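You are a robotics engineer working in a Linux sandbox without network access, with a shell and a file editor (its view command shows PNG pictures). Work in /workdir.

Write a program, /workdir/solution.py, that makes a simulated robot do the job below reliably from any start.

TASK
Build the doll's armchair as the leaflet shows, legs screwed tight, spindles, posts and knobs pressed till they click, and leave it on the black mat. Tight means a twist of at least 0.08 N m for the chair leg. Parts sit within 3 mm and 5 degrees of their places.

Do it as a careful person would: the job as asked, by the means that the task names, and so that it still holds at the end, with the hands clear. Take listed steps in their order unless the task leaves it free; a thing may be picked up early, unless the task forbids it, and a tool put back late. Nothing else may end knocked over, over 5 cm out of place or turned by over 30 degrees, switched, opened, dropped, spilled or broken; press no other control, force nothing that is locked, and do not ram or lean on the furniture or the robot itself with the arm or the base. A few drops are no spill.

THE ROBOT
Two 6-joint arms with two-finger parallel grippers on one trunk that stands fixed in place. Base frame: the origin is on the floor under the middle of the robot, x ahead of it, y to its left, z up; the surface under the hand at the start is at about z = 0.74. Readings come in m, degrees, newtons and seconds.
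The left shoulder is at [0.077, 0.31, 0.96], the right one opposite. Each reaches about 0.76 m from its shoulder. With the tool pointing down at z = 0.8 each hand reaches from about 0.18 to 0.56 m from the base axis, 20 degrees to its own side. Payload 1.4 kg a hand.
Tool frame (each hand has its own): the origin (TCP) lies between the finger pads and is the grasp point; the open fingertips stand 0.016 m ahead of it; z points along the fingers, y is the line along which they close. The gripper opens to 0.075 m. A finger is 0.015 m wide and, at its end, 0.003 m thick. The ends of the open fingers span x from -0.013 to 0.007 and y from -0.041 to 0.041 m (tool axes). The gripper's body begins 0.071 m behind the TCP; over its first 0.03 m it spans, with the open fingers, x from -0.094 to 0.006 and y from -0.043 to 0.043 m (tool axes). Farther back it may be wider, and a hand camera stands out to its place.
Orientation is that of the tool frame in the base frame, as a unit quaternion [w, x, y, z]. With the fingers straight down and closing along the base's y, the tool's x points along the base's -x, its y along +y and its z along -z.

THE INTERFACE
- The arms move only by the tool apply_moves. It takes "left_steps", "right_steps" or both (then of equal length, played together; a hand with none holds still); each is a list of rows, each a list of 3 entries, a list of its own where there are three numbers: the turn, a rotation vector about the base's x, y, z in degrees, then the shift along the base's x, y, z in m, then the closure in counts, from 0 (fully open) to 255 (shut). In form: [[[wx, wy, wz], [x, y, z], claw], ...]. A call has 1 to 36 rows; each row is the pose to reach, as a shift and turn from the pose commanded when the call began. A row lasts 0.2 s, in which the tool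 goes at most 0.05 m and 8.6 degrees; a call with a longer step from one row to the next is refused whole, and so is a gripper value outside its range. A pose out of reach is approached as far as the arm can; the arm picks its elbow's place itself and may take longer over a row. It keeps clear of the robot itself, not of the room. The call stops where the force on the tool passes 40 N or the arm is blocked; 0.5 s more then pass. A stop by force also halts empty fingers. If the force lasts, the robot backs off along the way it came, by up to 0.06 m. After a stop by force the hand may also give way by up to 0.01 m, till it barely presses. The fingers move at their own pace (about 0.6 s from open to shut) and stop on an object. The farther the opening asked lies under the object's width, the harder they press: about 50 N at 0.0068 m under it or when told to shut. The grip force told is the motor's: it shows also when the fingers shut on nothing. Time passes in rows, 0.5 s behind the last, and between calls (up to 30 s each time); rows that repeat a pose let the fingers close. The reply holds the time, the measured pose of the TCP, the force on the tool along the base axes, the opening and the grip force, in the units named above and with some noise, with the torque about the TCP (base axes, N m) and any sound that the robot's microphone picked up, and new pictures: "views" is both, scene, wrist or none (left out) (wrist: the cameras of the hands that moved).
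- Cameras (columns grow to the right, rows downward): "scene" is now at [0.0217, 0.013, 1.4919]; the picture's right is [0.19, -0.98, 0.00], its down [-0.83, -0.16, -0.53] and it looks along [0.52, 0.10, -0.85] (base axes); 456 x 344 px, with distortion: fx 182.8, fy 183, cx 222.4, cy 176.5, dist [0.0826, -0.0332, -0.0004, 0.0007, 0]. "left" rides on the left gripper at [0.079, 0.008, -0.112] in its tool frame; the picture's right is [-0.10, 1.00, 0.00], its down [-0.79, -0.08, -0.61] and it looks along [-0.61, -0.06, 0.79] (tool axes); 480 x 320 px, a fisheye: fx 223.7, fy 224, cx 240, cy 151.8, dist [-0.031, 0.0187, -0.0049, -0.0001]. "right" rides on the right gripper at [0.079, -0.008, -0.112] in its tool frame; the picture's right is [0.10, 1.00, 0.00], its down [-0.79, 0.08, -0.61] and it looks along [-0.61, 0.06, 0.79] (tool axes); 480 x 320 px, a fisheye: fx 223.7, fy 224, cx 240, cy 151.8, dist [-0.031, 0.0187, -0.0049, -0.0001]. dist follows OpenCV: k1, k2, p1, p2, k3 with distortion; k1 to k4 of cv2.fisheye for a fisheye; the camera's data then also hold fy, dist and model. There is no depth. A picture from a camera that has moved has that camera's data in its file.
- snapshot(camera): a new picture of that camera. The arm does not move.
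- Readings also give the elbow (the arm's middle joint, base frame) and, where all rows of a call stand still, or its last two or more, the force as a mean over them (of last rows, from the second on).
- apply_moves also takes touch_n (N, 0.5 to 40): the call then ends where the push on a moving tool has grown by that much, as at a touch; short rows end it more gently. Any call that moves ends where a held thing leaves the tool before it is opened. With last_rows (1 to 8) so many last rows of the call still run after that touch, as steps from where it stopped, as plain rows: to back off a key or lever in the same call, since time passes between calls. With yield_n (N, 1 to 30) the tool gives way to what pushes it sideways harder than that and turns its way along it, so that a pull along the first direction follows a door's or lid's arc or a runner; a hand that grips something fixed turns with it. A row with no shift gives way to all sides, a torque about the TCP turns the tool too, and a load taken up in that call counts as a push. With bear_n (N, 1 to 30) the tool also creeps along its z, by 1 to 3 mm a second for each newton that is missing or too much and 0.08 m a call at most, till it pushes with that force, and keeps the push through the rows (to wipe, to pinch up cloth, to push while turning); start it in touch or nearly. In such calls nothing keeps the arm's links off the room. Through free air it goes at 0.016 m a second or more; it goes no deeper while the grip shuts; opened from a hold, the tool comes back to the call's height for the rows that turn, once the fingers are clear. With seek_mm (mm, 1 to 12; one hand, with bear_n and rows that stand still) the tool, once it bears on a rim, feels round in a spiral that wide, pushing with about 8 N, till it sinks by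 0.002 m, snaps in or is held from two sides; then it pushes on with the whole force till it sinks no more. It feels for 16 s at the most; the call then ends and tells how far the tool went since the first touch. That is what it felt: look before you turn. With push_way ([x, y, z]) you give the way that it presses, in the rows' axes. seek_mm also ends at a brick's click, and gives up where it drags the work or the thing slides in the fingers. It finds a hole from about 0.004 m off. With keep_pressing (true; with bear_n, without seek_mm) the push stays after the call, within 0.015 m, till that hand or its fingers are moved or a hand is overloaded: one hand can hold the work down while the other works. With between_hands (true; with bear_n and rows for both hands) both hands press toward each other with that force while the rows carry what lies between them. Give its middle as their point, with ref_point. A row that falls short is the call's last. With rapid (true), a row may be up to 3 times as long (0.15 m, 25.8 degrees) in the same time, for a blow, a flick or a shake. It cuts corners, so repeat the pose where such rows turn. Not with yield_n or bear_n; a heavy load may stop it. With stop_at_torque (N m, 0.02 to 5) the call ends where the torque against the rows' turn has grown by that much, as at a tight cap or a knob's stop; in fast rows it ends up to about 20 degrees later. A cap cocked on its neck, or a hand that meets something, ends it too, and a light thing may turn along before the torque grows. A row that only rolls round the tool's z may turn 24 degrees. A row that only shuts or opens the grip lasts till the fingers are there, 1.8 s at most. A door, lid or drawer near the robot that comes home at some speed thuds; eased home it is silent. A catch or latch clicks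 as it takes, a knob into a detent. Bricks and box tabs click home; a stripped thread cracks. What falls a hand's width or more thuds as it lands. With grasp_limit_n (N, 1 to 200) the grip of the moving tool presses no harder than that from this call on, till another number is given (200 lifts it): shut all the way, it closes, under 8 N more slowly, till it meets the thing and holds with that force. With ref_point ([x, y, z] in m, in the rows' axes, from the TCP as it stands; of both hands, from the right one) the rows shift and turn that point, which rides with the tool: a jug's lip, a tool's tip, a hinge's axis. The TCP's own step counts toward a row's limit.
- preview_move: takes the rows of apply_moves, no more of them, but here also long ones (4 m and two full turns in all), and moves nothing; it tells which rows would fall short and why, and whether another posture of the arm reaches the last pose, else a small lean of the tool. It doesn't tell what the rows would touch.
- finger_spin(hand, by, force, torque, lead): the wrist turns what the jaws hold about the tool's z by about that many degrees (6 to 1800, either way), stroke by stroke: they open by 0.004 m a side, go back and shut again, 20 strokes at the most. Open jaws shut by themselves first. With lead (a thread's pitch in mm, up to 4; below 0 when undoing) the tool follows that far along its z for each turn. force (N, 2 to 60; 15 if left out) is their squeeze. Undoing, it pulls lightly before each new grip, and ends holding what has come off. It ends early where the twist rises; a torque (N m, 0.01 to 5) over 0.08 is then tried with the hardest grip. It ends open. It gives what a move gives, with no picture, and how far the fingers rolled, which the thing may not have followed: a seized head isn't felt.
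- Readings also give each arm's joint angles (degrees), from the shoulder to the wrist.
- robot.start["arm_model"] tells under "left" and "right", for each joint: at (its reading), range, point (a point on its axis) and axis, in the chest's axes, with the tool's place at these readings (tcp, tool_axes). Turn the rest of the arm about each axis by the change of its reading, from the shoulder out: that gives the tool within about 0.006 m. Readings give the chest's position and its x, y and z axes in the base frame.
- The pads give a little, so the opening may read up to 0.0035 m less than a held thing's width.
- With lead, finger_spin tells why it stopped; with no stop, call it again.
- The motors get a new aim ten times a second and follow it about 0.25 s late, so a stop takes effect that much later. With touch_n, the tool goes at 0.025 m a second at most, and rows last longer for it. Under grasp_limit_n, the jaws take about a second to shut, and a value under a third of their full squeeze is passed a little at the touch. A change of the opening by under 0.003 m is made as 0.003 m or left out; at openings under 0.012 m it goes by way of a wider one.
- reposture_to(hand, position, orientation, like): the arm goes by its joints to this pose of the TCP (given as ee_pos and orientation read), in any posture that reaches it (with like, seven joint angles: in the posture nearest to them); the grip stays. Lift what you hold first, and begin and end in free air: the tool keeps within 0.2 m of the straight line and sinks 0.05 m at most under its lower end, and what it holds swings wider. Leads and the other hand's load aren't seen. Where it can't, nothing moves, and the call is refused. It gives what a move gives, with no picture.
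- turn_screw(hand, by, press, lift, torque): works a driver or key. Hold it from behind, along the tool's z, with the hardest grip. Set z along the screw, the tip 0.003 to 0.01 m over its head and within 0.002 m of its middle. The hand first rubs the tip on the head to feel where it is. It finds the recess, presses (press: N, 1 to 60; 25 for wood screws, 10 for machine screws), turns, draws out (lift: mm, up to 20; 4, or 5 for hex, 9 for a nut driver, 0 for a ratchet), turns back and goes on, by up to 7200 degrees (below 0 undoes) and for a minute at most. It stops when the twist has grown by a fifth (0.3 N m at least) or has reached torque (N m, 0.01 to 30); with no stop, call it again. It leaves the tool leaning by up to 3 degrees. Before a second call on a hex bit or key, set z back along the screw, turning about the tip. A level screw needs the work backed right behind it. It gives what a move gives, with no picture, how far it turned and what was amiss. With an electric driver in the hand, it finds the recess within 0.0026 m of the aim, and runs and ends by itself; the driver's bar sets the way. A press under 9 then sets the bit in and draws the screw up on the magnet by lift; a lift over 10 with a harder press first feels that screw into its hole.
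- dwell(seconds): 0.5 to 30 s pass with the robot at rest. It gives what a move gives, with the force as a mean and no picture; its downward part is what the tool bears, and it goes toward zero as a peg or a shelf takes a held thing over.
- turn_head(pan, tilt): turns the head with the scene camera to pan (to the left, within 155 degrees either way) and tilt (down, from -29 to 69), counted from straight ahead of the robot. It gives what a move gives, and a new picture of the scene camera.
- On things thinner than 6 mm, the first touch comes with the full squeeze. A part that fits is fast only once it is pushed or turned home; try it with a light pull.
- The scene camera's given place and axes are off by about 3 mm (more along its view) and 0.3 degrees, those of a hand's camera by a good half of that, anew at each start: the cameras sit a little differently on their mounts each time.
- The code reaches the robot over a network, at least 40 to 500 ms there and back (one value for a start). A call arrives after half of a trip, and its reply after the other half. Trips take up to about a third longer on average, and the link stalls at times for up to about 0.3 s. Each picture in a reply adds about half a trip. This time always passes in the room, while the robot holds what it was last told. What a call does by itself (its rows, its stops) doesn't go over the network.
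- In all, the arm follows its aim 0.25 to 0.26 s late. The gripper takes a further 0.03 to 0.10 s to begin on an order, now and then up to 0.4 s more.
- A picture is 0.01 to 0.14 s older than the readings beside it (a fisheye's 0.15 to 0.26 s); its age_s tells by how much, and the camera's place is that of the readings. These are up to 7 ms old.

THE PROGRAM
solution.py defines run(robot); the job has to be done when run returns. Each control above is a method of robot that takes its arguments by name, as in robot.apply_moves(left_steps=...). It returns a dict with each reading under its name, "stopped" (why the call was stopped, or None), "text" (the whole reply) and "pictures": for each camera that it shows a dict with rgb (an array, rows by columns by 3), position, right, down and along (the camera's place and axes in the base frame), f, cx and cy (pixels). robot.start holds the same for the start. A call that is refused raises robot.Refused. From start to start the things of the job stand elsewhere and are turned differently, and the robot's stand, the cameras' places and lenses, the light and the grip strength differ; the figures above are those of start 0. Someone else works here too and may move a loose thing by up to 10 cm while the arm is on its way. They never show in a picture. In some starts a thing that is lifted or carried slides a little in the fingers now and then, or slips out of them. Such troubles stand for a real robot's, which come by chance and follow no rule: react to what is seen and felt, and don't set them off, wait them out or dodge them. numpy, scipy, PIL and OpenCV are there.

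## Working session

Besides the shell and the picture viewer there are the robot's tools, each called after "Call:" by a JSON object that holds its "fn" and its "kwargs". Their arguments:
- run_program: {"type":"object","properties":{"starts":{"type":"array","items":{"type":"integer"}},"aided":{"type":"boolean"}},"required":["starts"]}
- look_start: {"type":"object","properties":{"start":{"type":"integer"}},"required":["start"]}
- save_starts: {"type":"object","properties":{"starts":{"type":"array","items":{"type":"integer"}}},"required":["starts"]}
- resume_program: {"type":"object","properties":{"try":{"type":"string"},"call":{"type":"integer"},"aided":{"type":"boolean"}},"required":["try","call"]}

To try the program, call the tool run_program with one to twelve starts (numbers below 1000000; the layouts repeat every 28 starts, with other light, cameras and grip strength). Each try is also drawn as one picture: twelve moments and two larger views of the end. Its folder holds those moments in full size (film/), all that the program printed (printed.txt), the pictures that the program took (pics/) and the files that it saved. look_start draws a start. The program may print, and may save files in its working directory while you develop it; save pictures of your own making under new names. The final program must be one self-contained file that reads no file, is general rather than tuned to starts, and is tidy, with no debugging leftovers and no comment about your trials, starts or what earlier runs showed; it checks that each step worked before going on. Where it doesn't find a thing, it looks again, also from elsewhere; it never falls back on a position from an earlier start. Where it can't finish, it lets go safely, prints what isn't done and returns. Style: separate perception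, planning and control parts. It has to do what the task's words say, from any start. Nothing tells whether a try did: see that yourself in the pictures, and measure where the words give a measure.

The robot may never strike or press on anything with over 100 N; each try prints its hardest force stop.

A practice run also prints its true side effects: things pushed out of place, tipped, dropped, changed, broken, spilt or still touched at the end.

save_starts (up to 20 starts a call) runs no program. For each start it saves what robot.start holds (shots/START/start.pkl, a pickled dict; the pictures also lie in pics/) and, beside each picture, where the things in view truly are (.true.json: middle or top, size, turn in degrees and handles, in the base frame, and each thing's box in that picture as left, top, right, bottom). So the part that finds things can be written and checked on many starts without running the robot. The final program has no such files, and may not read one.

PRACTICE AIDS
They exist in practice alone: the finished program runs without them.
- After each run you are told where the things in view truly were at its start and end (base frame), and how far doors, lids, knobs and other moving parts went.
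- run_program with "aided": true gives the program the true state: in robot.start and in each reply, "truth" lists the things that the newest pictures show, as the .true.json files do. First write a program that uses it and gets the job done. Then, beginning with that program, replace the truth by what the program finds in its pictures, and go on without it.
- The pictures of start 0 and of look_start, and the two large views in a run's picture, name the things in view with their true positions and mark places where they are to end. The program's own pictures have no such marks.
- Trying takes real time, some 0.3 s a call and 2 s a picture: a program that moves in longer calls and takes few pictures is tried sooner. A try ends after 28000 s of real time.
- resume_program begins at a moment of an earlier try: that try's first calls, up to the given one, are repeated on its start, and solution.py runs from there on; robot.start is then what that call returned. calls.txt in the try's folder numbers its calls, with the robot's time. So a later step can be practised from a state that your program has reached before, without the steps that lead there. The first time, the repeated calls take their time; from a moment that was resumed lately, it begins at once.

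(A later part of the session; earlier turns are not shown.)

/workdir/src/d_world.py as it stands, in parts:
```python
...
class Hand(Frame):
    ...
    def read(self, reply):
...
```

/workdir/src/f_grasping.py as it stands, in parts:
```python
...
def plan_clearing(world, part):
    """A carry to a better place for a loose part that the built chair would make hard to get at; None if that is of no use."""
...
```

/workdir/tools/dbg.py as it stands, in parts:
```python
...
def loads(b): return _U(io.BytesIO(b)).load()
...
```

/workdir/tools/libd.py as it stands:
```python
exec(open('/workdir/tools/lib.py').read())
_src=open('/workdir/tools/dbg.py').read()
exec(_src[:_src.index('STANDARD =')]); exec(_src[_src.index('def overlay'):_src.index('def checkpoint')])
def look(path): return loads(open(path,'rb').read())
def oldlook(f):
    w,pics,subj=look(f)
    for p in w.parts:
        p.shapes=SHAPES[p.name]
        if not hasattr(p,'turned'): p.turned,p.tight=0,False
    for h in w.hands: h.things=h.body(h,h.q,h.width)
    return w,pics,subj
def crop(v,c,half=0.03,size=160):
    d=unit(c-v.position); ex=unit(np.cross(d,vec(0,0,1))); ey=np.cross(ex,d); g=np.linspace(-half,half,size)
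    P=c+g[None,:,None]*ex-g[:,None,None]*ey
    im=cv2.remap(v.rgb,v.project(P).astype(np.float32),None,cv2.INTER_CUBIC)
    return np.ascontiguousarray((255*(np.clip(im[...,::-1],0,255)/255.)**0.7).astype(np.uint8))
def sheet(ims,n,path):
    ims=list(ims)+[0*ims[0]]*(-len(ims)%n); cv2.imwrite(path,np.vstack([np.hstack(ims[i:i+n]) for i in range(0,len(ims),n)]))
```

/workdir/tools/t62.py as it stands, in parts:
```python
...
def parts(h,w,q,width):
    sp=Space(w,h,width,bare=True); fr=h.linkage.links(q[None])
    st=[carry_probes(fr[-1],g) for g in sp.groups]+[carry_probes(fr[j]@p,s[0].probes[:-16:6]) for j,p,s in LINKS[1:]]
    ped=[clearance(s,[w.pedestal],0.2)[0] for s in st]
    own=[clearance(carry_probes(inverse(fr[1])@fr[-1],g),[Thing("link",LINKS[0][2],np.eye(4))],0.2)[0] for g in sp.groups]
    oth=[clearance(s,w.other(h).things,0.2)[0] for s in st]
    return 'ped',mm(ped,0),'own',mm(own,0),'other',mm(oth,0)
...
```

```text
[820 1836s w2986]   settle True [0.9 0.  0.3]
[821 1837s w2987] ##  took left  knob held [0.29  0.419 0.749] x121 z[-0.51  0.86  0.  ] lean 30 w 17.9
[822 1840s w2992] left [0.2913 0.4218 0.7936] q [ 52.  30. 127.  37. -28. -70.] lag [-0.2 -1.2  0.4 -0.3 -0.6  0.2] F [-1.3  0.3 -2. ] M [ 0.07 -0.02 -0.05] w 17.9 miss [ 2.5  0.4 -0.5] [-0.5  0.4  0.1]
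[826 1850s w3014] look 0.80/512 0.77/439 | l  r[-0.15 -0.06  0.03] t[-0.3  0.2 -0.4] | r  r[ 0.05  0.33 -0.07] t[-0.4  0.1 -0.1] | knob 0.69 r[ 0.96 -0.39 -2.48] t[ 1.5 -0.2  1. ] | seat 0.77 r[-0.1   0.15  0.63] t[-0.5  0.6 -0.1]
[827 1854s w3020] left [ 0.2919 -0.0007  1.0506] q [-68.   4.  98.  50.  54. -59.] lag [-0.4 -0.5  0.4 -0.6 -0.1  0.3] F [ 0.7 -4.2  2.1] M [0.03 0.04 0.  ] w 17.9 miss [-0.4 -1.4 -0.4] [-0.5 -0.2  0.2]
[829 1854s w3022] look 0.74/588 0.76/440 | l  r[-0.16 -0.    0.15] t[1.  0.3 0.5] | r  r[0.01 0.13 0.06] t[-0.  -0.1  0.1] | knob 0.76 r[-0.46  3.28  0.24] t[-1.1 -0.1  0.1] | seat 0.73 r[-0.08 -0.01 -0.08] t[ 0.  -0.1  0.1]
[833 1859s w3030]   settle False knob pins [[0.9, 1.5, 14.4]] tilt [-0.  -0.   0.3] F [-0.5  2.3 -1.5] click False
[834 1861s w3035] left [0.2927 0.0011 1.0381] q [-69.   3. 103.  43.  57. -57.] lag [-0.6  0.7  0.2 -0.5 -0.7  0.1] F [2.  0.3 2.4] M [ 0.08  0.01 -0.07] w 17.9 miss [ 0.1  0.3 -0.4] [-0.1 -0.  -0. ]
[834 1861s w3035]   rel knob pins [[0.1, 0.3, 4.5]] tilt [-0.1 -0.  -0. ] F [2.  0.3 2.4] click False
[834 1861s w3035] ##  engaged 12.0 knob pins [[0.1, 0.3, 4.5]] tilt [-0.1 -0.  -0. ] F [2.  0.3 2.4] click False
[835 1862s w3039] left [0.2929 0.0005 1.0363] q [-69.   3. 104.  42.  57. -57.] lag [-0.5  0.7  0.9 -1.  -0.7 -0.3] F [-0.1 -0.2  3.3] M [ 0.04  0.12 -0.05] w 17.9 miss [ 0.2 -0.4  3.7] [-0.3 -0.3  0. ]
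[835 1862s w3039]   rel knob pins [[0.3, -0.4, 2.8]] tilt [-0.3 -0.3  0. ] F [-0.1 -0.2  3.3] click False
[836 1870s w3060] apply_moves heard: snap
[836 1870s w3060] ##   push 19.0 knob pins [[0.9, 0.1, 0.7]] tilt [-0.4 -1.   0.4] F [ 0.6  4.1 -0.5] click True 
[839 1877s w3072] left [ 0.2449 -0.0016  1.0556] q [-77.   3.  97.  61.  62. -72.] lag [-0.4  0.6 -0.7  0.4  0.2 -0.1] F [ 1.2  4.1 -1.7] M [-0.03  0.09 -0.03] w 29.8 miss [-1.1 -0.2 -1.1] [-0.   0.2 -0.1]
[839 1877s w3072] CHECKPOINT ## mounted knob
[844 1891s w3085] look 0.82/706 | seat 0.75 r[-0.03 -0.08  0.24] t[ 0.2 -0.8  0. ]
[846 1894s w3087] ## undone []
[846 1894s w3087] ## END cpu 232

start 124: the program ran to its end; ended at 1806 s after 849 calls; force stops 0; side effects: none; picture: runs/021_start124/film.png
truly, at the start (base frame, m): black mat top [0.43, 0.138, 0.742], turned -90.0 degrees; chair seat middle [0.411, 0.138, 0.757], turned 98.0 degrees; chair arm middle [0.444, 0.312, 0.747], turned 107.0 degrees; chair arm middle [0.439, 0.456, 0.747], turned -46.0 degrees; crest rail middle [0.33, -0.18, 0.753], turned -146.0 degrees; chair leg middle [0.54, 0.477, 0.796], turned 90.0 degrees; chair leg middle [0.54, 0.421, 0.796], turned 90.0 degrees; chair leg middle [0.54, 0.365, 0.796], turned 90.0 degrees; chair leg middle [0.54, 0.309, 0.796], turned 90.0 degrees; dark back spindle middle [0.43, -0.051, 0.826], turned -90.0 degrees; dark back spindle middle [0.43, -0.097, 0.826], turned -90.0 degrees; dark back spindle middle [0.43, -0.143, 0.826], turned -90.0 degrees; tall back post middle [0.54, -0.146, 0.84], turned -90.0 degrees; tall back post middle [0.54, -0.194, 0.84], turned -90.0 degrees; short arm post middle [0.54, -0.05, 0.789], turned -90.0 degrees; short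 arm post middle [0.54, -0.098, 0.789], turned -90.0 degrees
truly, at the end (base frame, m): chair seat middle [0.43, 0.137, 0.846], turned -137.0 degrees; chair arm middle [0.481, 0.178, 0.922], turned -137.0 degrees; chair arm middle [0.387, 0.091, 0.922], turned -137.0 degrees; crest rail middle [0.466, 0.099, 1.007], turned -137.0 degrees; chair leg middle [0.346, 0.134, 0.792], turned -137.0 degrees; chair leg middle [0.424, 0.051, 0.792], turned 163.0 degrees; dark back spindle middle [0.489, 0.119, 0.926], turned -47.0 degrees; dark back spindle middle [0.467, 0.099, 0.926], turned -17.0 degrees; dark back spindle middle [0.445, 0.078, 0.926], turned -76.0 degrees; tall back post middle [0.513, 0.143, 0.94], turned -91.0 degrees; tall back post middle [0.42, 0.055, 0.94], turned -62.0 degrees; short arm post middle [0.453, 0.207, 0.889], turned -107.0 degrees; short arm post middle [0.36, 0.119, 0.889], turned -63.0 degrees; acorn knob middle [0.42, 0.055, 1.034], turned 162.0 degrees; acorn knob middle [0.513, 0.143, 1.034], turned 176.0 degrees; dark segment middle [0.445, -0.685, 0.75], turned -176.0 degrees
0.5] F [ 0.1 -1.3  2.9] M [-0.08  0.02 -0.01] w 36.6 miss [-0.2 -1.  -0.8] [-0.  -0.1  0.1]
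[826 1749s w2718]   settle True [-0.2 -1.  -0.8]
[827 1751s w2720] ##  took left  knob held [0.352 0.512 0.749] x-127 z[ 0.6  0.8 -0. ] lean 0 w 17.8
[828 1753s w2723] left [0.3503 0.5096 0.79  ] q [ 39.  38.  99.  42.  -1. -10.] lag [-0.3 -1.1 -0.3  0.3 -0.   0.3] F [-0.1 -0.1 -1.4] M [-0.01 -0.05  0.05] w 17.8 miss [ 0.7  0.7 -1.8] [-0.1  0.2 -0.2]
[832 1766s w2745] look 0.67/496 0.86/633 | l  r[-0.03  0.23  0.44] t[-0.9  1.  -0.2] | r  r[ 0.01 -0.08 -0.13] t[-0.  -0.2 -0.6] | knob 0.72 r[-0.06  0.31 -0.48] t[ 0.3 -0.1 -0.5] | seat 0.77 r[ 0.06 -0.11  0.31] t[ 0.4 -0.1 -0.1]
[833 1768s w2748] left [0.4143 0.0555 1.0444] q [-46.  -7. 143. -48.  28.   4.] lag [-0.3  0.8  0.5 -0.9  0.2  0.4] F [0.6 0.3 3.2] M [ 0.02  0.03 -0.01] w 17.8 miss [-0.3 -0.3 -1.6] [ 0.4  0.2 -0.2]
[835 1768s w2752] look 0.73/549 0.86/629 | l  r[0.02 0.08 0.08] t[ 0.4 -0.2 -0.2] | r  r[-0.03  0.04  0.01] t[ 0.  -0.1  0.1] | knob 0.71 r[-0.72  0.2  -0.53] t[ 0.2 -0.2  0.2] | seat 0.80 r[ 0.05 -0.05  0.04] t[0.1 0.4 0.2]
[836 1770s w2754]   settle True knob pins [[-0.0, -0.5, 13.6]] tilt [-0.   0.4 -0.3] F [ 0.  -0.1  1.3] click False
[837 1772s w2759] left [0.414  0.0549 1.0326] q [-46.  -5. 145. -52.  29.   5.] lag [-0.3  0.9  0.8 -1.6  0.3  0.6] F [ 0.3 -0.3  2.1] M [0.01 0.05 0.01] w 17.8 miss [-0.5 -1.2 -1.3] [ 0.4  0.5 -0.3]
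[837 1772s w2759]   rel knob pins [[-0.3, -1.3, 3.6]] tilt [ 0.3  0.6 -0.3] F [ 0.3 -0.3  2.1] click False
[837 1772s w2759] ##  engaged 12.0 knob pins [[-0.3, -1.3, 3.6]] tilt [ 0.3  0.6 -0.3] F [ 0.3 -0.3  2.1] click False
[838 1774s w2764] left [0.415  0.0549 1.0314] q [-46.  -4. 145. -54.  29.   5.] lag [ 0.3  1.   1.  -0.9  0.2  0.5] F [-0.3  0.   2.7] M [0.07 0.04 0.01] w 17.8 miss [ 0.4 -1.1  3.5] [-0.2 -0.3 -0.1]
[838 1774s w2764]   rel knob pins [[0.8, -1.0, 2.5]] tilt [-0.1 -0.3 -0.1] F [-0.3  0.   2.7] click False
[839 1782s w2783] apply_moves heard: snap
[839 1782s w2783] ##   push 19.0 knob pins [[0.6, -0.3, 1.2]] tilt [-0.3 -0.9 -0. ] F [-0.5  0.7  2.1] click True 
[842 1789s w2794] left [0.3646 0.0693 1.0306] q [-53. -14. 155. -55.  36.   6.] lag [-0.2 -0.7  0.7  0.9  0.   0.4] F [ 2.7 -0.5 -0.1] M [-0.07 -0.01 -0.04] w 30.0 miss [ 0.  -1.1  2. ] [-0.4 -0.4 -0. ]
[842 1789s w2794] CHECKPOINT ## mounted knob
[847 1803s w2807] look 0.85/834 | seat 0.76 r[-0.05 -0.07  0.19] t[ 0.7 -0.4  0. ]
[849 1806s w2809] ## undone []
[849 1806s w2809] ## END cpu 190

start 125: the program did not end by itself; ended at 86 s after 38 calls; force stops 0; side effects: none; picture: runs/021_start125/film.png
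truly, at the start (base frame, m): black mat top [0.38, 0.088, 0.742], turned -90.0 degrees; chair seat middle [0.395, 0.095, 0.757], turned 89.0 degrees; chair arm middle [0.248, 0.259, 0.748], turned 14.0 degrees; chair arm middle [0.409, 0.328, 0.747], turned 16.0 degrees; crest rail middle [0.22, -0.013, 0.754], turned -115.0 degrees; chair leg middle [0.49, 0.427, 0.796], turned 90.0 degrees; chair leg middle [0.49, 0.371, 0.796], turned 90.0 degrees; chair leg middle [0.49, 0.315, 0.796], turned 90.0 degrees; chair leg middle [0.49, 0.259, 0.796], turned 90.0 degrees; dark back spindle middle [0.38, -0.101, 0.826], turned -90.0 degrees; dark back spindle middle [0.38, -0.147, 0.826], turned -90.0 degrees; dark back spindle middle [0.38, -0.193, 0.826], turned -90.0 degrees; tall back post middle [0.49, -0.196, 0.84], turned -90.0 degrees; tall back post middle [0.49, -0.244, 0.84], turned -90.0 degrees; short arm post middle [0.49, -0.1, 0.789], turned -90.0 degrees; short arm post middle [0.49, -0.148, 0.789], turned -90.0 degrees
truly, at the end (base frame, m): black mat top [0.38, 0.088, 0.742], turned -90.0 degrees; chair seat middle [0.395, 0.095, 0.757], turned 89.0 degrees; chair arm middle [0.248, 0.259, 0.748], turned 14.0 degrees; chair arm middle [0.409, 0.328, 0.747], turned 16.0 degrees; crest rail middle [0.22, -0.013, 0.754], turned -115.0 degrees; chair leg middle [0.49, 0.427, 0.796], turned 90.0 degrees; chair leg middle [0.49, 0.371, 0.796], turned 90.0 degrees; chair leg middle [0.49, 0.315, 0.796], turned 90.0 degrees; chair leg middle [0.49, 0.259, 0.796], turned 90.0 degrees; dark back spindle middle [0.38, -0.101, 0.826], turned -90.0 degrees; tall back post middle [0.49, -0.196, 0.84], turned -90.0 degrees; tall back post middle [0.49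, -0.244, 0.84], turned -90.0 degrees; short arm post middle [0.49, -0.1, 0.789], turned -90.0 degrees; short arm post middle [0.49, -0.148, 0.789], turned -90.0 degrees; acorn knob middle [0.272, 0.418, 0.749], turned -167.0 degrees; acorn knob middle [0.34, 0.425, 0.749], turned -28.0 degrees
[10 17s w22] look 0.89/977 | l  r[ 0.99 -0.92  0.12] t[ 2.4 -4.5 -2.7]
[12 20s w26] look 0.87/839 | l  r[-0.4   0.31  0.21] t[0.9 0.5 0.6]
[19 34s w43] look 0.92/1041 | r  r[ 0.7  -0.34  0.13] t[ 5.1 -1.3 -1.9]
[21 37s w46] look 0.93/698 | r  r[ 0.25  0.1  -0.27] t[ 0.8 -1.2  1.6]
[26 50s w62] look 0.85/377 0.84/889 | l  r[-0.27  0.06  0.2 ] t[ 0.1  0.7 -1.8]
[30 66s w84] look 0.85/457 | r  r[ 0.62  1.24 -0.56] t[ 4.3 -0.8 -1.6]
[30 66s w85] identify 0.46 arm loose [ 0.215 -0.035  0.755] x65 z[ 0.9  -0.43  0.  ]
[30 66s w85] identify 0.92 crest loose [ 0.217 -0.018  0.753] x-24 z[0. 0. 1.]
[30 66s w85] ##  inspect [ 0.222 -0.013  0.753] True crest loose [ 0.217 -0.018  0.753] x-24 z[0. 0. 1.]
[32 72s w94] look 0.89/251 | l  r[ 0.65 -0.11 -0.2 ] t[ 0.3 -0.5  0.3]
[32 72s w94] identify 0.87 arm loose [0.247 0.256 0.747] x104 z[0. 0. 1.]
[32 72s w94] ##  inspect [0.248 0.259 0.747] True arm loose [0.247 0.256 0.747] x104 z[0. 0. 1.]
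[34 76s w99] look 0.87/458 | l  r[ 0.5  -0.14 -0.17] t[-0.8 -0.2 -2.1]
[34 76s w101] identify 0.96 arm loose [0.408 0.326 0.747] x106 z[0. 0. 1.]
[34 76s w101] ##  inspect [0.41  0.326 0.747] True arm loose [0.408 0.326 0.747] x106 z[0. 0. 1.]
[36 80s w109] look 0.87/382 | l  r[ 0.15 -0.45 -0.17] t[-0.1  0.6  0.6]
[36 80s w109] identify 0.74 knob loose [0.338 0.422 0.749] x-35 z[ 0.82 -0.57  0.  ]
[36 80s w109] ##  inspect [0.338 0.427 0.749] True knob loose [0.338 0.422 0.749] x-35 z[ 0.82 -0.57  0.  ]
[38 85s w116] look 0.92/275 | l  r[ 0.25  1.07 -0.24] t[ 1.9 -1.3 -0.2]
[38 85s w117] identify 0.92 knob loose [0.271 0.415 0.749] x-151 z[-0.87 -0.49  0.  ]
[38 85s w117] ##  inspect [0.272 0.416 0.753] True knob loose [0.271 0.415 0.749] x-151 z[-0.87 -0.49  0.  ]
[38 85s w117] CHECKPOINT ## ready

start 127: the program did not end by itself; ended at 102 s after 44 calls; force stops 0; side effects: none; picture: runs/021_start127/film.png
truly, at the start (base frame, m): black mat top [0.43, 0.038, 0.742], turned -90.0 degrees; chair seat middle [0.403, 0.033, 0.757], turned 87.0 degrees; chair arm middle [0.397, 0.224, 0.747], turned 33.0 degrees; chair arm middle [0.361, 0.426, 0.747], turned 79.0 degrees; crest rail middle [0.678, -0.295, 0.753], turned -130.0 degrees; chair leg middle [0.54, 0.377, 0.796], turned 90.0 degrees; chair leg middle [0.54, 0.321, 0.796], turned 90.0 degrees; chair leg middle [0.54, 0.265, 0.796], turned 90.0 degrees; chair leg middle [0.54, 0.209, 0.796], turned 90.0 degrees; dark back spindle middle [0.43, -0.152, 0.826], turned -90.0 degrees; dark back spindle middle [0.43, -0.197, 0.826], turned -90.0 degrees; dark back spindle middle [0.43, -0.243, 0.826], turned -90.0 degrees; tall back post middle [0.54, -0.246, 0.84], turned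 -90.0 degrees; tall back post middle [0.54, -0.295, 0.84], turned -90.0 degrees; short arm post middle [0.54, -0.15, 0.789], turned -90.0 degrees; short arm post middle [0.54, -0.198, 0.789], turned -90.0 degrees
truly, at the end (base frame, m): black mat top [0.43, 0.038, 0.742], turned -90.0 degrees; chair seat middle [0.403, 0.033, 0.757], turned 87.0 degrees; chair arm middle [0.397, 0.224, 0.747], turned 33.0 degrees; chair arm middle [0.361, 0.426, 0.747], turned 79.0 degrees; crest rail middle [0.678, -0.295, 0.753], turned -130.0 degrees; chair leg middle [0.54, 0.377, 0.796], turned 90.0 degrees; chair leg middle [0.54, 0.321, 0.796], turned 90.0 degrees; chair leg middle [0.54, 0.265, 0.796], turned 90.0 degrees; chair leg middle [0.54, 0.209, 0.796], turned 90.0 degrees; dark back spindle middle [0.43, -0.152, 0.826], turned -90.0 degrees; dark back spindle middle [0.43, -0.197, 0.826], turned -90.0 degrees; dark back spindle middle [0.43, -0.243, 0.826], turned -90.0 degrees; tall back post middle [0.54, -0.246, 0.84], turned -90.0 degrees; tall back post middle [0.54, -0.295, 0.84], turned -90.0 degrees; short arm post middle [0.54, -0.15, 0.789], turned -90.0 degrees; short arm post middle [0.54, -0.198, 0.789], turned -90.0 degrees
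[10 17s w25] look 0.88/943 | l  r[-0.15  4.41  1.39] t[6.1 0.9 0.5]
[12 19s w29] look 0.87/853 | l  r[-0.39  0.22  0.23] t[2.2 5.3 4.6]
[19 32s w46] look 0.89/1042 | r  r[ 2.2  -1.99 -1.98] t[ 5.4 -1.3 -4.3]
[21 35s w49] look 0.90/690 | r  r[ 0.19  0.42 -0.19] t[ 2.1 -0.1  1.5]
[26 48s w67] look 0.87/511 0.88/705 | l  r[ 0.54  0.08 -0.22] t[1.  0.5 4.2]
[30 63s w92] look 0.89/262 | r  r[-0.63 -0.18  0.11] t[-1.8 -2.5 -5.2]
[30 63s w95] identify 0.42 arm loose [ 0.681 -0.289  0.755] x52 z[ 0.79 -0.62  0.  ]
[30 63s w96] identify 0.97 crest loose [ 0.675 -0.301  0.753] x140 z[0. 0. 1.]
[30 63s w96] ##  inspect [ 0.684 -0.301  0.75 ] True crest loose [ 0.675 -0.301  0.753] x140 z[0. 0. 1.]
[32 70s w106] look 0.93/398 | l  r[-0.97 -0.1   0.66] t[ 1.2 -3.7 -1.4]
[32 70s w108] identify 0.92 arm loose [0.392 0.219 0.747] x123 z[0. 0. 1.]
[32 70s w108] ##  inspect [0.394 0.222 0.747] True arm loose [0.392 0.219 0.747] x123 z[0. 0. 1.]
[34 74s w116] look 0.91/306 | l  r[-0.12  0.07 -0.27] t[ 1.5 -1.7 -1.3]
[34 74s w118] identify 0.92 arm loose [0.356 0.421 0.747] x169 z[0. 0. 1.]
[34 74s w119] ##  inspect [0.355 0.424 0.747] True arm loose [0.356 0.421 0.747] x169 z[0. 0. 1.]
[37 82s w130] look 0.90/330 | l  r[ 0.41 -0.36 -0.04] t[-1.5  1.5  2.7]
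[37 82s w135] identify 0.86 knob loose [0.279 0.194 0.749] x-98 z[-0.13 -0.99  0.  ]
[39 87s w141] look 0.86/893 | l  r[-0.1  -0.02 -0.22] t[-2.3  0.1 -1.7]
[39 87s w146] identify 0.92 knob loose [0.279 0.195 0.749] x-97 z[-0.13 -0.99  0.  ]
[39 87s w146] ##  inspect [0.281 0.197 0.753] True knob loose [0.279 0.195 0.749] x-97 z[-0.13 -0.99  0.  ]
[41 93s w156] look 0.88/598 | l  r[ 0.58 -0.56 -0.84] t[-1.9 -2.1  0.6]
[41 93s w159] identify 0.79 knob loose [0.473 0.394 0.749] x-30 z[ 0.87 -0.49  0.  ]
[44 102s w169] look 0.89/360 | l  r[-0.23  0.1   0.15] t[-0.8  0.1 -0.2]
[44 102s w174] identify 0.83 knob loose [0.473 0.394 0.749] x-22 z[ 0.93 -0.38  0.  ]
[44 102s w174] ##  inspect [0.474 0.394 0.749] True knob loose [0.473 0.394 0.749] x-22 z[ 0.93 -0.38  0.  ]
[44 102s w174] CHECKPOINT ## ready

start 128: the program ran to its end; ended at 2026 s after 913 calls; force stops 0; side effects: none; picture: runs/021_start128/film.png
truly, at the start (base frame, m): black mat top [0.43, -0.012, 0.742], turned -90.0 degrees; chair seat middle [0.418, -0.009, 0.757], turned 98.0 degrees; chair arm middle [0.38, 0.21, 0.747], turned 154.0 degrees; chair arm middle [0.267, 0.237, 0.747], turned 24.0 degrees; crest rail middle [0.362, -0.336, 0.753], turned -85.0 degrees; chair leg middle [0.54, 0.327, 0.796], turned 90.0 degrees; chair leg middle [0.54, 0.271, 0.796], turned 90.0 degrees; chair leg middle [0.54, 0.215, 0.796], turned 90.0 degrees; chair leg middle [0.54, 0.159, 0.796], turned 90.0 degrees; dark back spindle middle [0.43, -0.202, 0.826], turned -90.0 degrees; dark back spindle middle [0.43, -0.247, 0.826], turned -90.0 degrees; dark back spindle middle [0.43, -0.293, 0.826], turned -90.0 degrees; tall back post middle [0.54, -0.296, 0.84], turned -90.0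 degrees; tall back post middle [0.54, -0.345, 0.84], turned -90.0 degrees; short arm post middle [0.54, -0.2, 0.789], turned -90.0 degrees; short arm post middle [0.54, -0.248, 0.789], turned -90.0 degrees
truly, at the end (base frame, m): chair seat middle [0.421, -0.01, 0.846], turned -104.0 degrees; chair arm middle [0.409, -0.073, 0.922], turned -104.0 degrees; chair arm middle [0.442, 0.051, 0.922], turned -105.0 degrees; crest rail middle [0.472, -0.023, 1.007], turned 76.0 degrees; chair leg middle [0.352, -0.058, 0.792], turned -89.0 degrees; chair leg middle [0.384, 0.066, 0.792], turned -131.0 degrees; chair leg middle [0.462, -0.086, 0.792], turned -30.0 degrees; chair leg middle [0.494, 0.038, 0.792], turned -45.0 degrees; dark back spindle middle [0.48, 0.006, 0.926], turned -60.0 degrees; dark back spindle middle [0.472, -0.023, 0.926], turned -16.0 degrees; dark back spindle middle [0.465, -0.052, 0.926], turned -15.0 degrees; tall back post middle [0.488, 0.039, 0.94], turned 0.0 degrees; tall back post middle [0.456, -0.085, 0.94], turned -30.0 degrees; short arm post middle [0.403, 0.061, 0.889], turned -29.0 degrees; short arm post middle [0.371, -0.063, 0.889], turned -30.0 degrees; acorn knob middle [0.456, -0.085, 1.034], turned 135.0 degrees
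-0.6] | r  r[-0.19  0.26  0.14] t[ 0.2 -0.1  0.1] | knob 0.66 r[ 1.29  0.76 -2.63] t[ 1.  -0.2  1. ] | seat 0.74 r[-0.03 -0.03  0.33] t[-0.2 -0.4 -0.1]
[893 1979s w3116] left [0.485  0.0451 1.0442] q [-27.   4. 132. -50. -15.  -3.] lag [-0.6  1.1  0.2 -0.7  0.5 -0.3] F [0.7 1.  1.8] M [ 0.07  0.07 -0.06] w 17.9 miss [ 0.1 -0.4 -1.3] [-0.1  0.3  0. ]
[895 1979s w3119] look 0.78/620 0.84/236 | l  r[-0.14  0.18 -0.04] t[ 0.2 -0.  -0.2] | r  r[-0.06  0.03  0.02] t[-0.   0.1  0. ] | knob 0.65 r[2.54 0.87 1.41] t[-0.2  0.6 -0.1] | seat 0.80 r[-0.04 -0.05  0.08] t[-0.1 -0.2 -0. ]
[898 1983s w3123]   settle True knob pins [[-0.3, -0.4, 14.2]] tilt [-0.2  0.1 -0.1] F [ 1.4 -0.3 -3.3] click False
[899 1985s w3127] left [0.4847 0.0436 1.0403] q [-26.   6. 134. -56. -17.  -6.] lag [-0.5  1.4  0.5  0.   0.1  0.5] F [1.2 0.2 1.8] M [-0.01  0.02 -0.03] w 17.9 miss [ 0.1 -1.9  6.9] [-0.6 -1.  -0.2]
[899 1985s w3127]   rel knob pins [[1.6, -1.3, 12.0]] tilt [ 0.3 -1.1 -0.2] F [1.2 0.2 1.8] click False
[899 1985s w3127] ##   landed 12.0 knob pins [[1.6, -1.3, 12.0]] tilt [ 0.3 -1.1 -0.2] F [1.2 0.2 1.8] click False
[901 1994s w3153] left [0.4851 0.0464 1.0309] q [-26.   6. 134. -54. -17.  -6.] lag [ 0.1  0.9  0.2 -1.5 -0.6  0.2] F [ 0.2 -0.4  4. ] M [0.03 0.06 0.03] w 17.9 miss [ 0.5  0.9 -4.5] [0.5 0.9 0.3]
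[901 1994s w3153]   rel knob pins [[-0.4, 1.0, 2.3]] tilt [-0.3  0.9  0.3] F [ 0.2 -0.4  4. ] click False
[901 1994s w3153] ##   scrubbed knob pins [[-0.4, 1.0, 2.3]] tilt [-0.3  0.9  0.3] F [ 0.2 -0.4  4. ] click False
[901 1994s w3153] ##  engaged 12.0 knob pins [[-0.4, 1.0, 2.3]] tilt [-0.3  0.9  0.3] F [ 0.2 -0.4  4. ] click False
[902 1996s w3160] left [0.4858 0.0461 1.0312] q [-26.   7. 134. -58. -17.  -6.] lag [-0.3  1.3  0.3 -0.2 -0.6 -0.3] F [-0.6 -0.1  3.2] M [ 0.07  0.06 -0.05] w 17.9 miss [1.3 0.5 3.8] [-0.2 -0.7  0.2]
[902 1996s w3160]   rel knob pins [[0.6, 1.3, 2.9]] tilt [ 0.3 -0.6  0.2] F [-0.6 -0.1  3.2] click False
[903 2004s w3182] apply_moves heard: snap
[903 2004s w3182] ##   push 19.0 knob pins [[-0.4, 0.4, 1.6]] tilt [ 0.4 -0.7  0. ] F [-3.5  1.8  0. ] click True 
[906 2011s w3192] left [0.4471 0.081  1.0274] q [-22.  -2. 146. -60. -21.  -6.] lag [ 0.2 -0.6  0.3 -0.2 -0.4 -0. ] F [ 2.2 -1.7 -0.5] M [0.06 0.02 0.03] w 29.8 miss [ 0.5 -1.3  0.7] [-0.4  0.1 -0.1]
[906 2011s w3192] CHECKPOINT ## mounted knob
[911 2024s w3205] look 0.82/738 | seat 0.74 r[-0.02  0.02  0.27] t[0.7 0.2 0.1]
[913 2026s w3207] ## undone []
[913 2026s w3207] ## END cpu 298
```

```bash
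cd /workdir; free -m; cat /sys/fs/cgroup/memory.max /sys/fs/cgroup/memory.events 2>/dev/null; ls runs/021_start125; tail -3 runs/021_start125/calls.txt; export OMP_NUM_THREADS=1; cat > tools/t94.py <<'EOF'
exec(open('/workdir/tools/libd.py').read())
import resource
def rss(): return resource.getrusage(resource.RUSAGE_SELF).ru_maxrss // 1024
n, job = loads(open(sorted(glob.glob(f'runs/{sys.argv[1]}/ck/*.pkl'))[0],'rb').read())
w = job.world; print('rss', rss())
for part in w.parts[1:]:
    if part.state == 'loose':
        t = time.time(); m = plan_clearing(w, part); print(part.name, len(part.probes), m is not None, '%.1f s' % (time.time()-t), 'rss', rss(), flush=True)
EOF
python3 tools/t94.py 021_start125; python3 tools/t94.py 021_start127
```

```text
               total        used        free      shared  buff/cache   available
Mem:            3984         404        2754          13        1092        3580
Swap:              0           0           0
calls.txt
ck
film
film.png
look
pics
printed.txt
solution.py
36 80.1 s snapshot
37 85.4 s apply_moves
38 85.6 s snapshot
rss 90
arm 78 False 8.2 s rss 887
arm 78 False 6.3 s rss 887
crest 110 True 15.7 s rss 903
knob 24 False 4.4 s rss 921
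knob 24 False 5.7 s rss 921
rss 90
arm 78 False 4.8 s rss 591
arm 78 False 3.0 s rss 591
crest 110 False 1.1 s rss 591
knob 24 False 8.6 s rss 842
knob 24 False 3.9 s rss 842
```

```bash
cd /workdir; free -m; ls; ls src; wc -l src/*; for d in runs/021_start*; do echo $d; grep -a "## TROUBLE" $d/printed.txt | cut -c1-170; grep -ac "travel miss" $d/printed.txt; done
```

```text
               total        used        free      shared  buff/cache   available
Mem:            3984         369        3213          13         668        3615
Swap:              0           0           0
__pycache__
bak
exp.py
exp1.py
exp2.py
exp3.py
exp_full.py
old
pics
runs
shots
solution.py
src
start0
t1.py
t10.py
t11.py
t12.py
t13.py
t14.py
t15.py
t16.py
t17.py
t18.py
t19.py
t2.py
t20.py
t21.py
t22.py
t23.py
t24.py
t25.py
t26.py
t3.py
t4.py
t5.py
t6.py
t7.py
t8.py
t9.py
tools
view
worlds
a_geometry.py
b1_models.py
b2_kinematics.py
c_vision.py
d_world.py
e_planning.py
f_grasping.py
g_control.py
h1_skills.py
h2_finding.py
h3_fitting.py
i_job.py
   361 src/a_geometry.py
   131 src/b1_models.py
    76 src/b2_kinematics.py
   308 src/c_vision.py
   415 src/d_world.py
   151 src/e_planning.py
   500 src/f_grasping.py
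   226 src/g_control.py
   147 src/h1_skills.py
   178 src/h2_finding.py
   231 src/h3_fitting.py
   191 src/i_job.py
  2915 total
runs/021_start112
[434 1107s w1702] ## TROUBLE the seat is not where it should be check < glide < bear < tumble < stand_up < stand_chair < persist
0
runs/021_start113
1
runs/021_start115
0
runs/021_start118
0
runs/021_start120
0
runs/021_start121
0
runs/021_start122
0
runs/021_start123
[645 1428s w2328] ## TROUBLE the arm is not where it should be check < travel < present < mount < persist
1
runs/021_start124
0
runs/021_start125
0
runs/021_start127
0
runs/021_start128
[401 922s w1558] ## TROUBLE a straight move is out of the left hand's reach glide < glide < bear < tumble < carry_by_leg < stand_chair < persist
[432 990s w1679] ## TROUBLE a straight move is out of the left hand's reach glide < glide < bear < tumble < carry_by_leg < stand_chair < persist
0
```

```bash
cd /workdir; cat src/e_planning.py
```

```text
# ======================================================================================
# Planning: clearances and routes.
# ======================================================================================

ROUTE_MARGIN = 0.015
SELF_MARGIN = 0.005
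PEDESTAL_MARGINS = (0.01, 0.01, 0.002)
JOINT_LEVERS = vec(0.45, 0.45, 0.35, 0.28, 0.22, 0.12)


class Stuck(Exception):
    """A step cannot be done, or did not work. If a part is given, that should be looked for anew."""

    def __init__(self, message, part=None):
        super().__init__(message)
        self.part = part


class NoWay(Stuck):
    """No free way to a pose was found."""


def clearance(probes, obstacles, enough=0.03):
    """For each placing of a set of balls in a stack, the least distance to any obstacle; what is beyond enough is not told apart."""
    least = np.full(len(probes), enough)
    if not probes.size:
        return least
    middles = probes[:, np.r_[probes[0, :, :3].argmin(0), probes[0, :, :3].argmax(0)], :3].mean(1)
    radius = (np.linalg.norm(probes[0, :, :3] - middles[0], axis=-1) + probes[0, :, 3]).max()
    for thing in obstacles:
        near = np.flatnonzero(thing.clearance(middles) < radius + enough)
        if len(near):
            least[near] = np.minimum(least[near], (thing.clearance(probes[near, :, :3]) - probes[near, :, 3]).min(1))
    return least


class Space:
    """The room that one hand has to move in, at some opening and with what it holds.

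    Unless others are given, the other hand counts where it is now. With bare, the load is left out.
    """

    def __init__(self, world, hand, width=None, ignoring=(), others=None, bare=False):
        self.hand, self.pedestal = hand, world.pedestal
        width = hand.width if width is None else width
        load = world.assembly(hand.held) if hand.held else []
        things = world.surroundings() + (world.other(hand).things if others is None else others)
        self.floor = [world.mat, world.border]
        self.obstacles = [thing for thing in things if thing not in [*load, *ignoring, *self.floor, world.bench, world.pedestal]]
        self.obstacles += [Thing("neighbours", NEIGHBOURS, np.eye(4), parent=world.station), Thing("pedestal", PEDESTAL, shift(SELF_MARGIN))]
        fingers, housing, camera = (np.vstack([carry_probes(thing.local, thing.probes) for thing in things])
                                    for things in np.split(np.array(hand.body(None, hand.q, width)[:4]), (2, 3)))
        for group in (fingers, housing, camera):
            group[:, 3] += 0.03 * np.maximum(np.linalg.norm(group[:, :3], axis=1) - 0.02, 0)
        self.groups = [fingers, housing, camera] + [carry_probes(inverse(hand.T) @ part.T, part.probes) for part in load if not bare]

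    def clearance(self, q, tools=None):
        """The clearance at each of a stack of joint vectors. The fingers may come nearer to the bench than the rest.

        The robot keeps its distance from its pedestal by where it reads the hand to be, so that counts as well.
        """
        frames = self.hand.linkage.links(q)
        tools = frames[-1] @ self.hand.error_at(q) if tools is None else tools
        stacks = [carry_probes(tools, group) for group in self.groups]
        stacks += [carry_probes(frames[joint] @ place, shapes[0].probes[:-16:6]) for joint, place, shapes in LINKS[1:]]
        over_bench = [clearance(stack, self.floor) for stack in stacks]
        over_bench[0] += 0.005 * (over_bench[0] > -0.0005)
        on_upper_arm = carry_probes(inverse(frames[1]) @ tools, self.groups[2])
        own = clearance(on_upper_arm, [Thing("link", LINKS[0][2], np.eye(4))], 0.03 + 2 * SELF_MARGIN) - 2 * SELF_MARGIN
        as_read = [clearance(carry_probes(frames[-1], group), [self.pedestal], 0.07) - margin - self.hand.wariness
                   for group, margin in zip(self.groups, PEDESTAL_MARGINS)]
        return np.min(over_bench + as_read + [own] + [clearance(stack, self.obstacles) for stack in stacks], axis=0)

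    def clearance_at(self, tools):
        """The clearance at each of a stack of true tool poses; negative where the arm cannot get there."""
        q = self.hand.joints_for(tools)
        return np.where(leeway(q) > 1, self.clearance(np.nan_to_num(q), tools), -1.0)

    def withdrawal(self, T):
        """A pose straight back from T, in the plane of the pads, where the hand is well clear; None if there is none."""
        distances, angles = np.arange(0, 0.091, 0.0075), np.radians(vec(0, 25, 50, 75, -25))
        ways = T @ np.array([[shift(d * math.sin(a), 0, -d * math.cos(a)) for d in distances] for a in angles])
        room = self.clearance_at(ways.reshape(-1, 4, 4)).reshape(ways.shape[:2])
        free = np.minimum.accumulate(room[:, 1:], axis=1) > np.clip(room[0, 0] - 0.001, -0.003, 0.002)
        merit = np.minimum(room, ROUTE_MARGIN)[:, 1:] - 0.05 * np.abs(distances[1:] - 0.05) - 0.002 * np.abs(angles)[:, None]
        return ways[:, 1:][free][merit[free].argmax()] if free.any() else None

    def passes(self, a, b, room_a, room_b):
        """Whether the straight way between two joint vectors is free. Near its ends it may be as tight as they are."""
        span = length(np.radians(b - a) * JOINT_LEVERS)
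        share = np.linspace(0, 1, int(span / 0.012) + 3)[1:-1]
        needed = np.minimum(ROUTE_MARGIN, np.minimum(room_a + 0.1 * span * share, room_b + 0.1 * span * (1 - share))) - 0.002
        return all((self.clearance(a + np.outer(share[i::3], b - a)) > needed[i::3]).all() for i in range(min(3, len(share))))

    def waypoints(self, start, goal, count):
        """Postures above and around the straight way."""
        random = np.random.default_rng(count)
        share = np.clip(random.uniform(-0.3, 1.3, (count, 1)), 0, 1)
        tools = self.hand.linkage.tool(start + share * (goal - start) + random.normal(0, 1, (count, 6)) * count / 25)
        tools[:, :3, 3] += random.uniform((-0.1, -0.06, 0), (0.03, 0.06, 0.3), (count, 3)) * random.uniform(0.2, 1, (count, 1))
        q = self.hand.linkage.joints(tools)
        q[:, 3:] = np.clip(q[:, 3:], JOINT_LIMITS[3:, 0] + 6, JOINT_LIMITS[3:, 1] - 6)
        return q[leeway(q) > 4]

    def blocked_near(self, end, room, nodes):
        """For each of some joint vectors, whether the straight way to it from an end of a route is blocked right at that end."""
        spans, steps = np.linalg.norm(np.radians(nodes - end) * JOINT_LEVERS, axis=1), (0.012, 0.03, 0.06)
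        return np.any([self.clearance(end + np.minimum(step / spans, 1)[:, None] * (nodes - end))
                       < min(ROUTE_MARGIN, room + 0.1 * step) - 0.002 for step in steps], axis=0)

    def route(self, goal):
        """Joint vectors that lead to the goal on free straight ways."""
        ends = np.array([self.hand.q, goal])
        end_room = self.clearance(ends)
        if self.passes(*ends, *end_room):
            return [goal]
        for count in (100, 400):
            vias = self.waypoints(*ends, count)
            room = self.clearance(vias)
            nodes, room = np.vstack([ends, vias[room > ROUTE_MARGIN]]), np.r_[end_room, room[room > ROUTE_MARGIN]]
            cost = np.linalg.norm(np.radians(nodes[:, None] - nodes) * JOINT_LEVERS, axis=-1) + 0.02
            cost += 0.5 * (np.maximum(1.0 - origin(self.hand.linkage.tool(nodes))[:, 2], 0) + 4 * (0.03 - room))
            cost[0, 2:][self.blocked_near(ends[0], room[0], nodes[2:])] = np.inf
            cost[2:, 1][self.blocked_near(ends[1], room[1], nodes[2:])] = np.inf
            cost[0, 1], free = np.inf, set()
            for _ in range(count // 2):
                way = cheapest_way(cost, 0, 1)
                if way is None:
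                    break
                for a, b in zip(way, way[1:]):
                    if (a, b) not in free and not self.passes(nodes[a], nodes[b], room[a], room[b]):
                        cost[a, b] = np.inf
                        cost[:, b] += 0.03 * (b != 1)
                        cost[a] += 0.03 * (a != 0)
                        break
                    free.add((a, b))
                else:
                    return list(nodes[way[1:]])
        raise NoWay(f"no free way for the {self.hand.side} hand")


def cheapest_way(cost, start, goal):
    total, before = dijkstra(np.where(np.isfinite(cost), cost, 0), indices=start, return_predecessors=True)
    if not np.isfinite(total[goal]):
        return None
    way = [goal]
    while way[0] != start:
        way.insert(0, before[way[0]])
    return way
```

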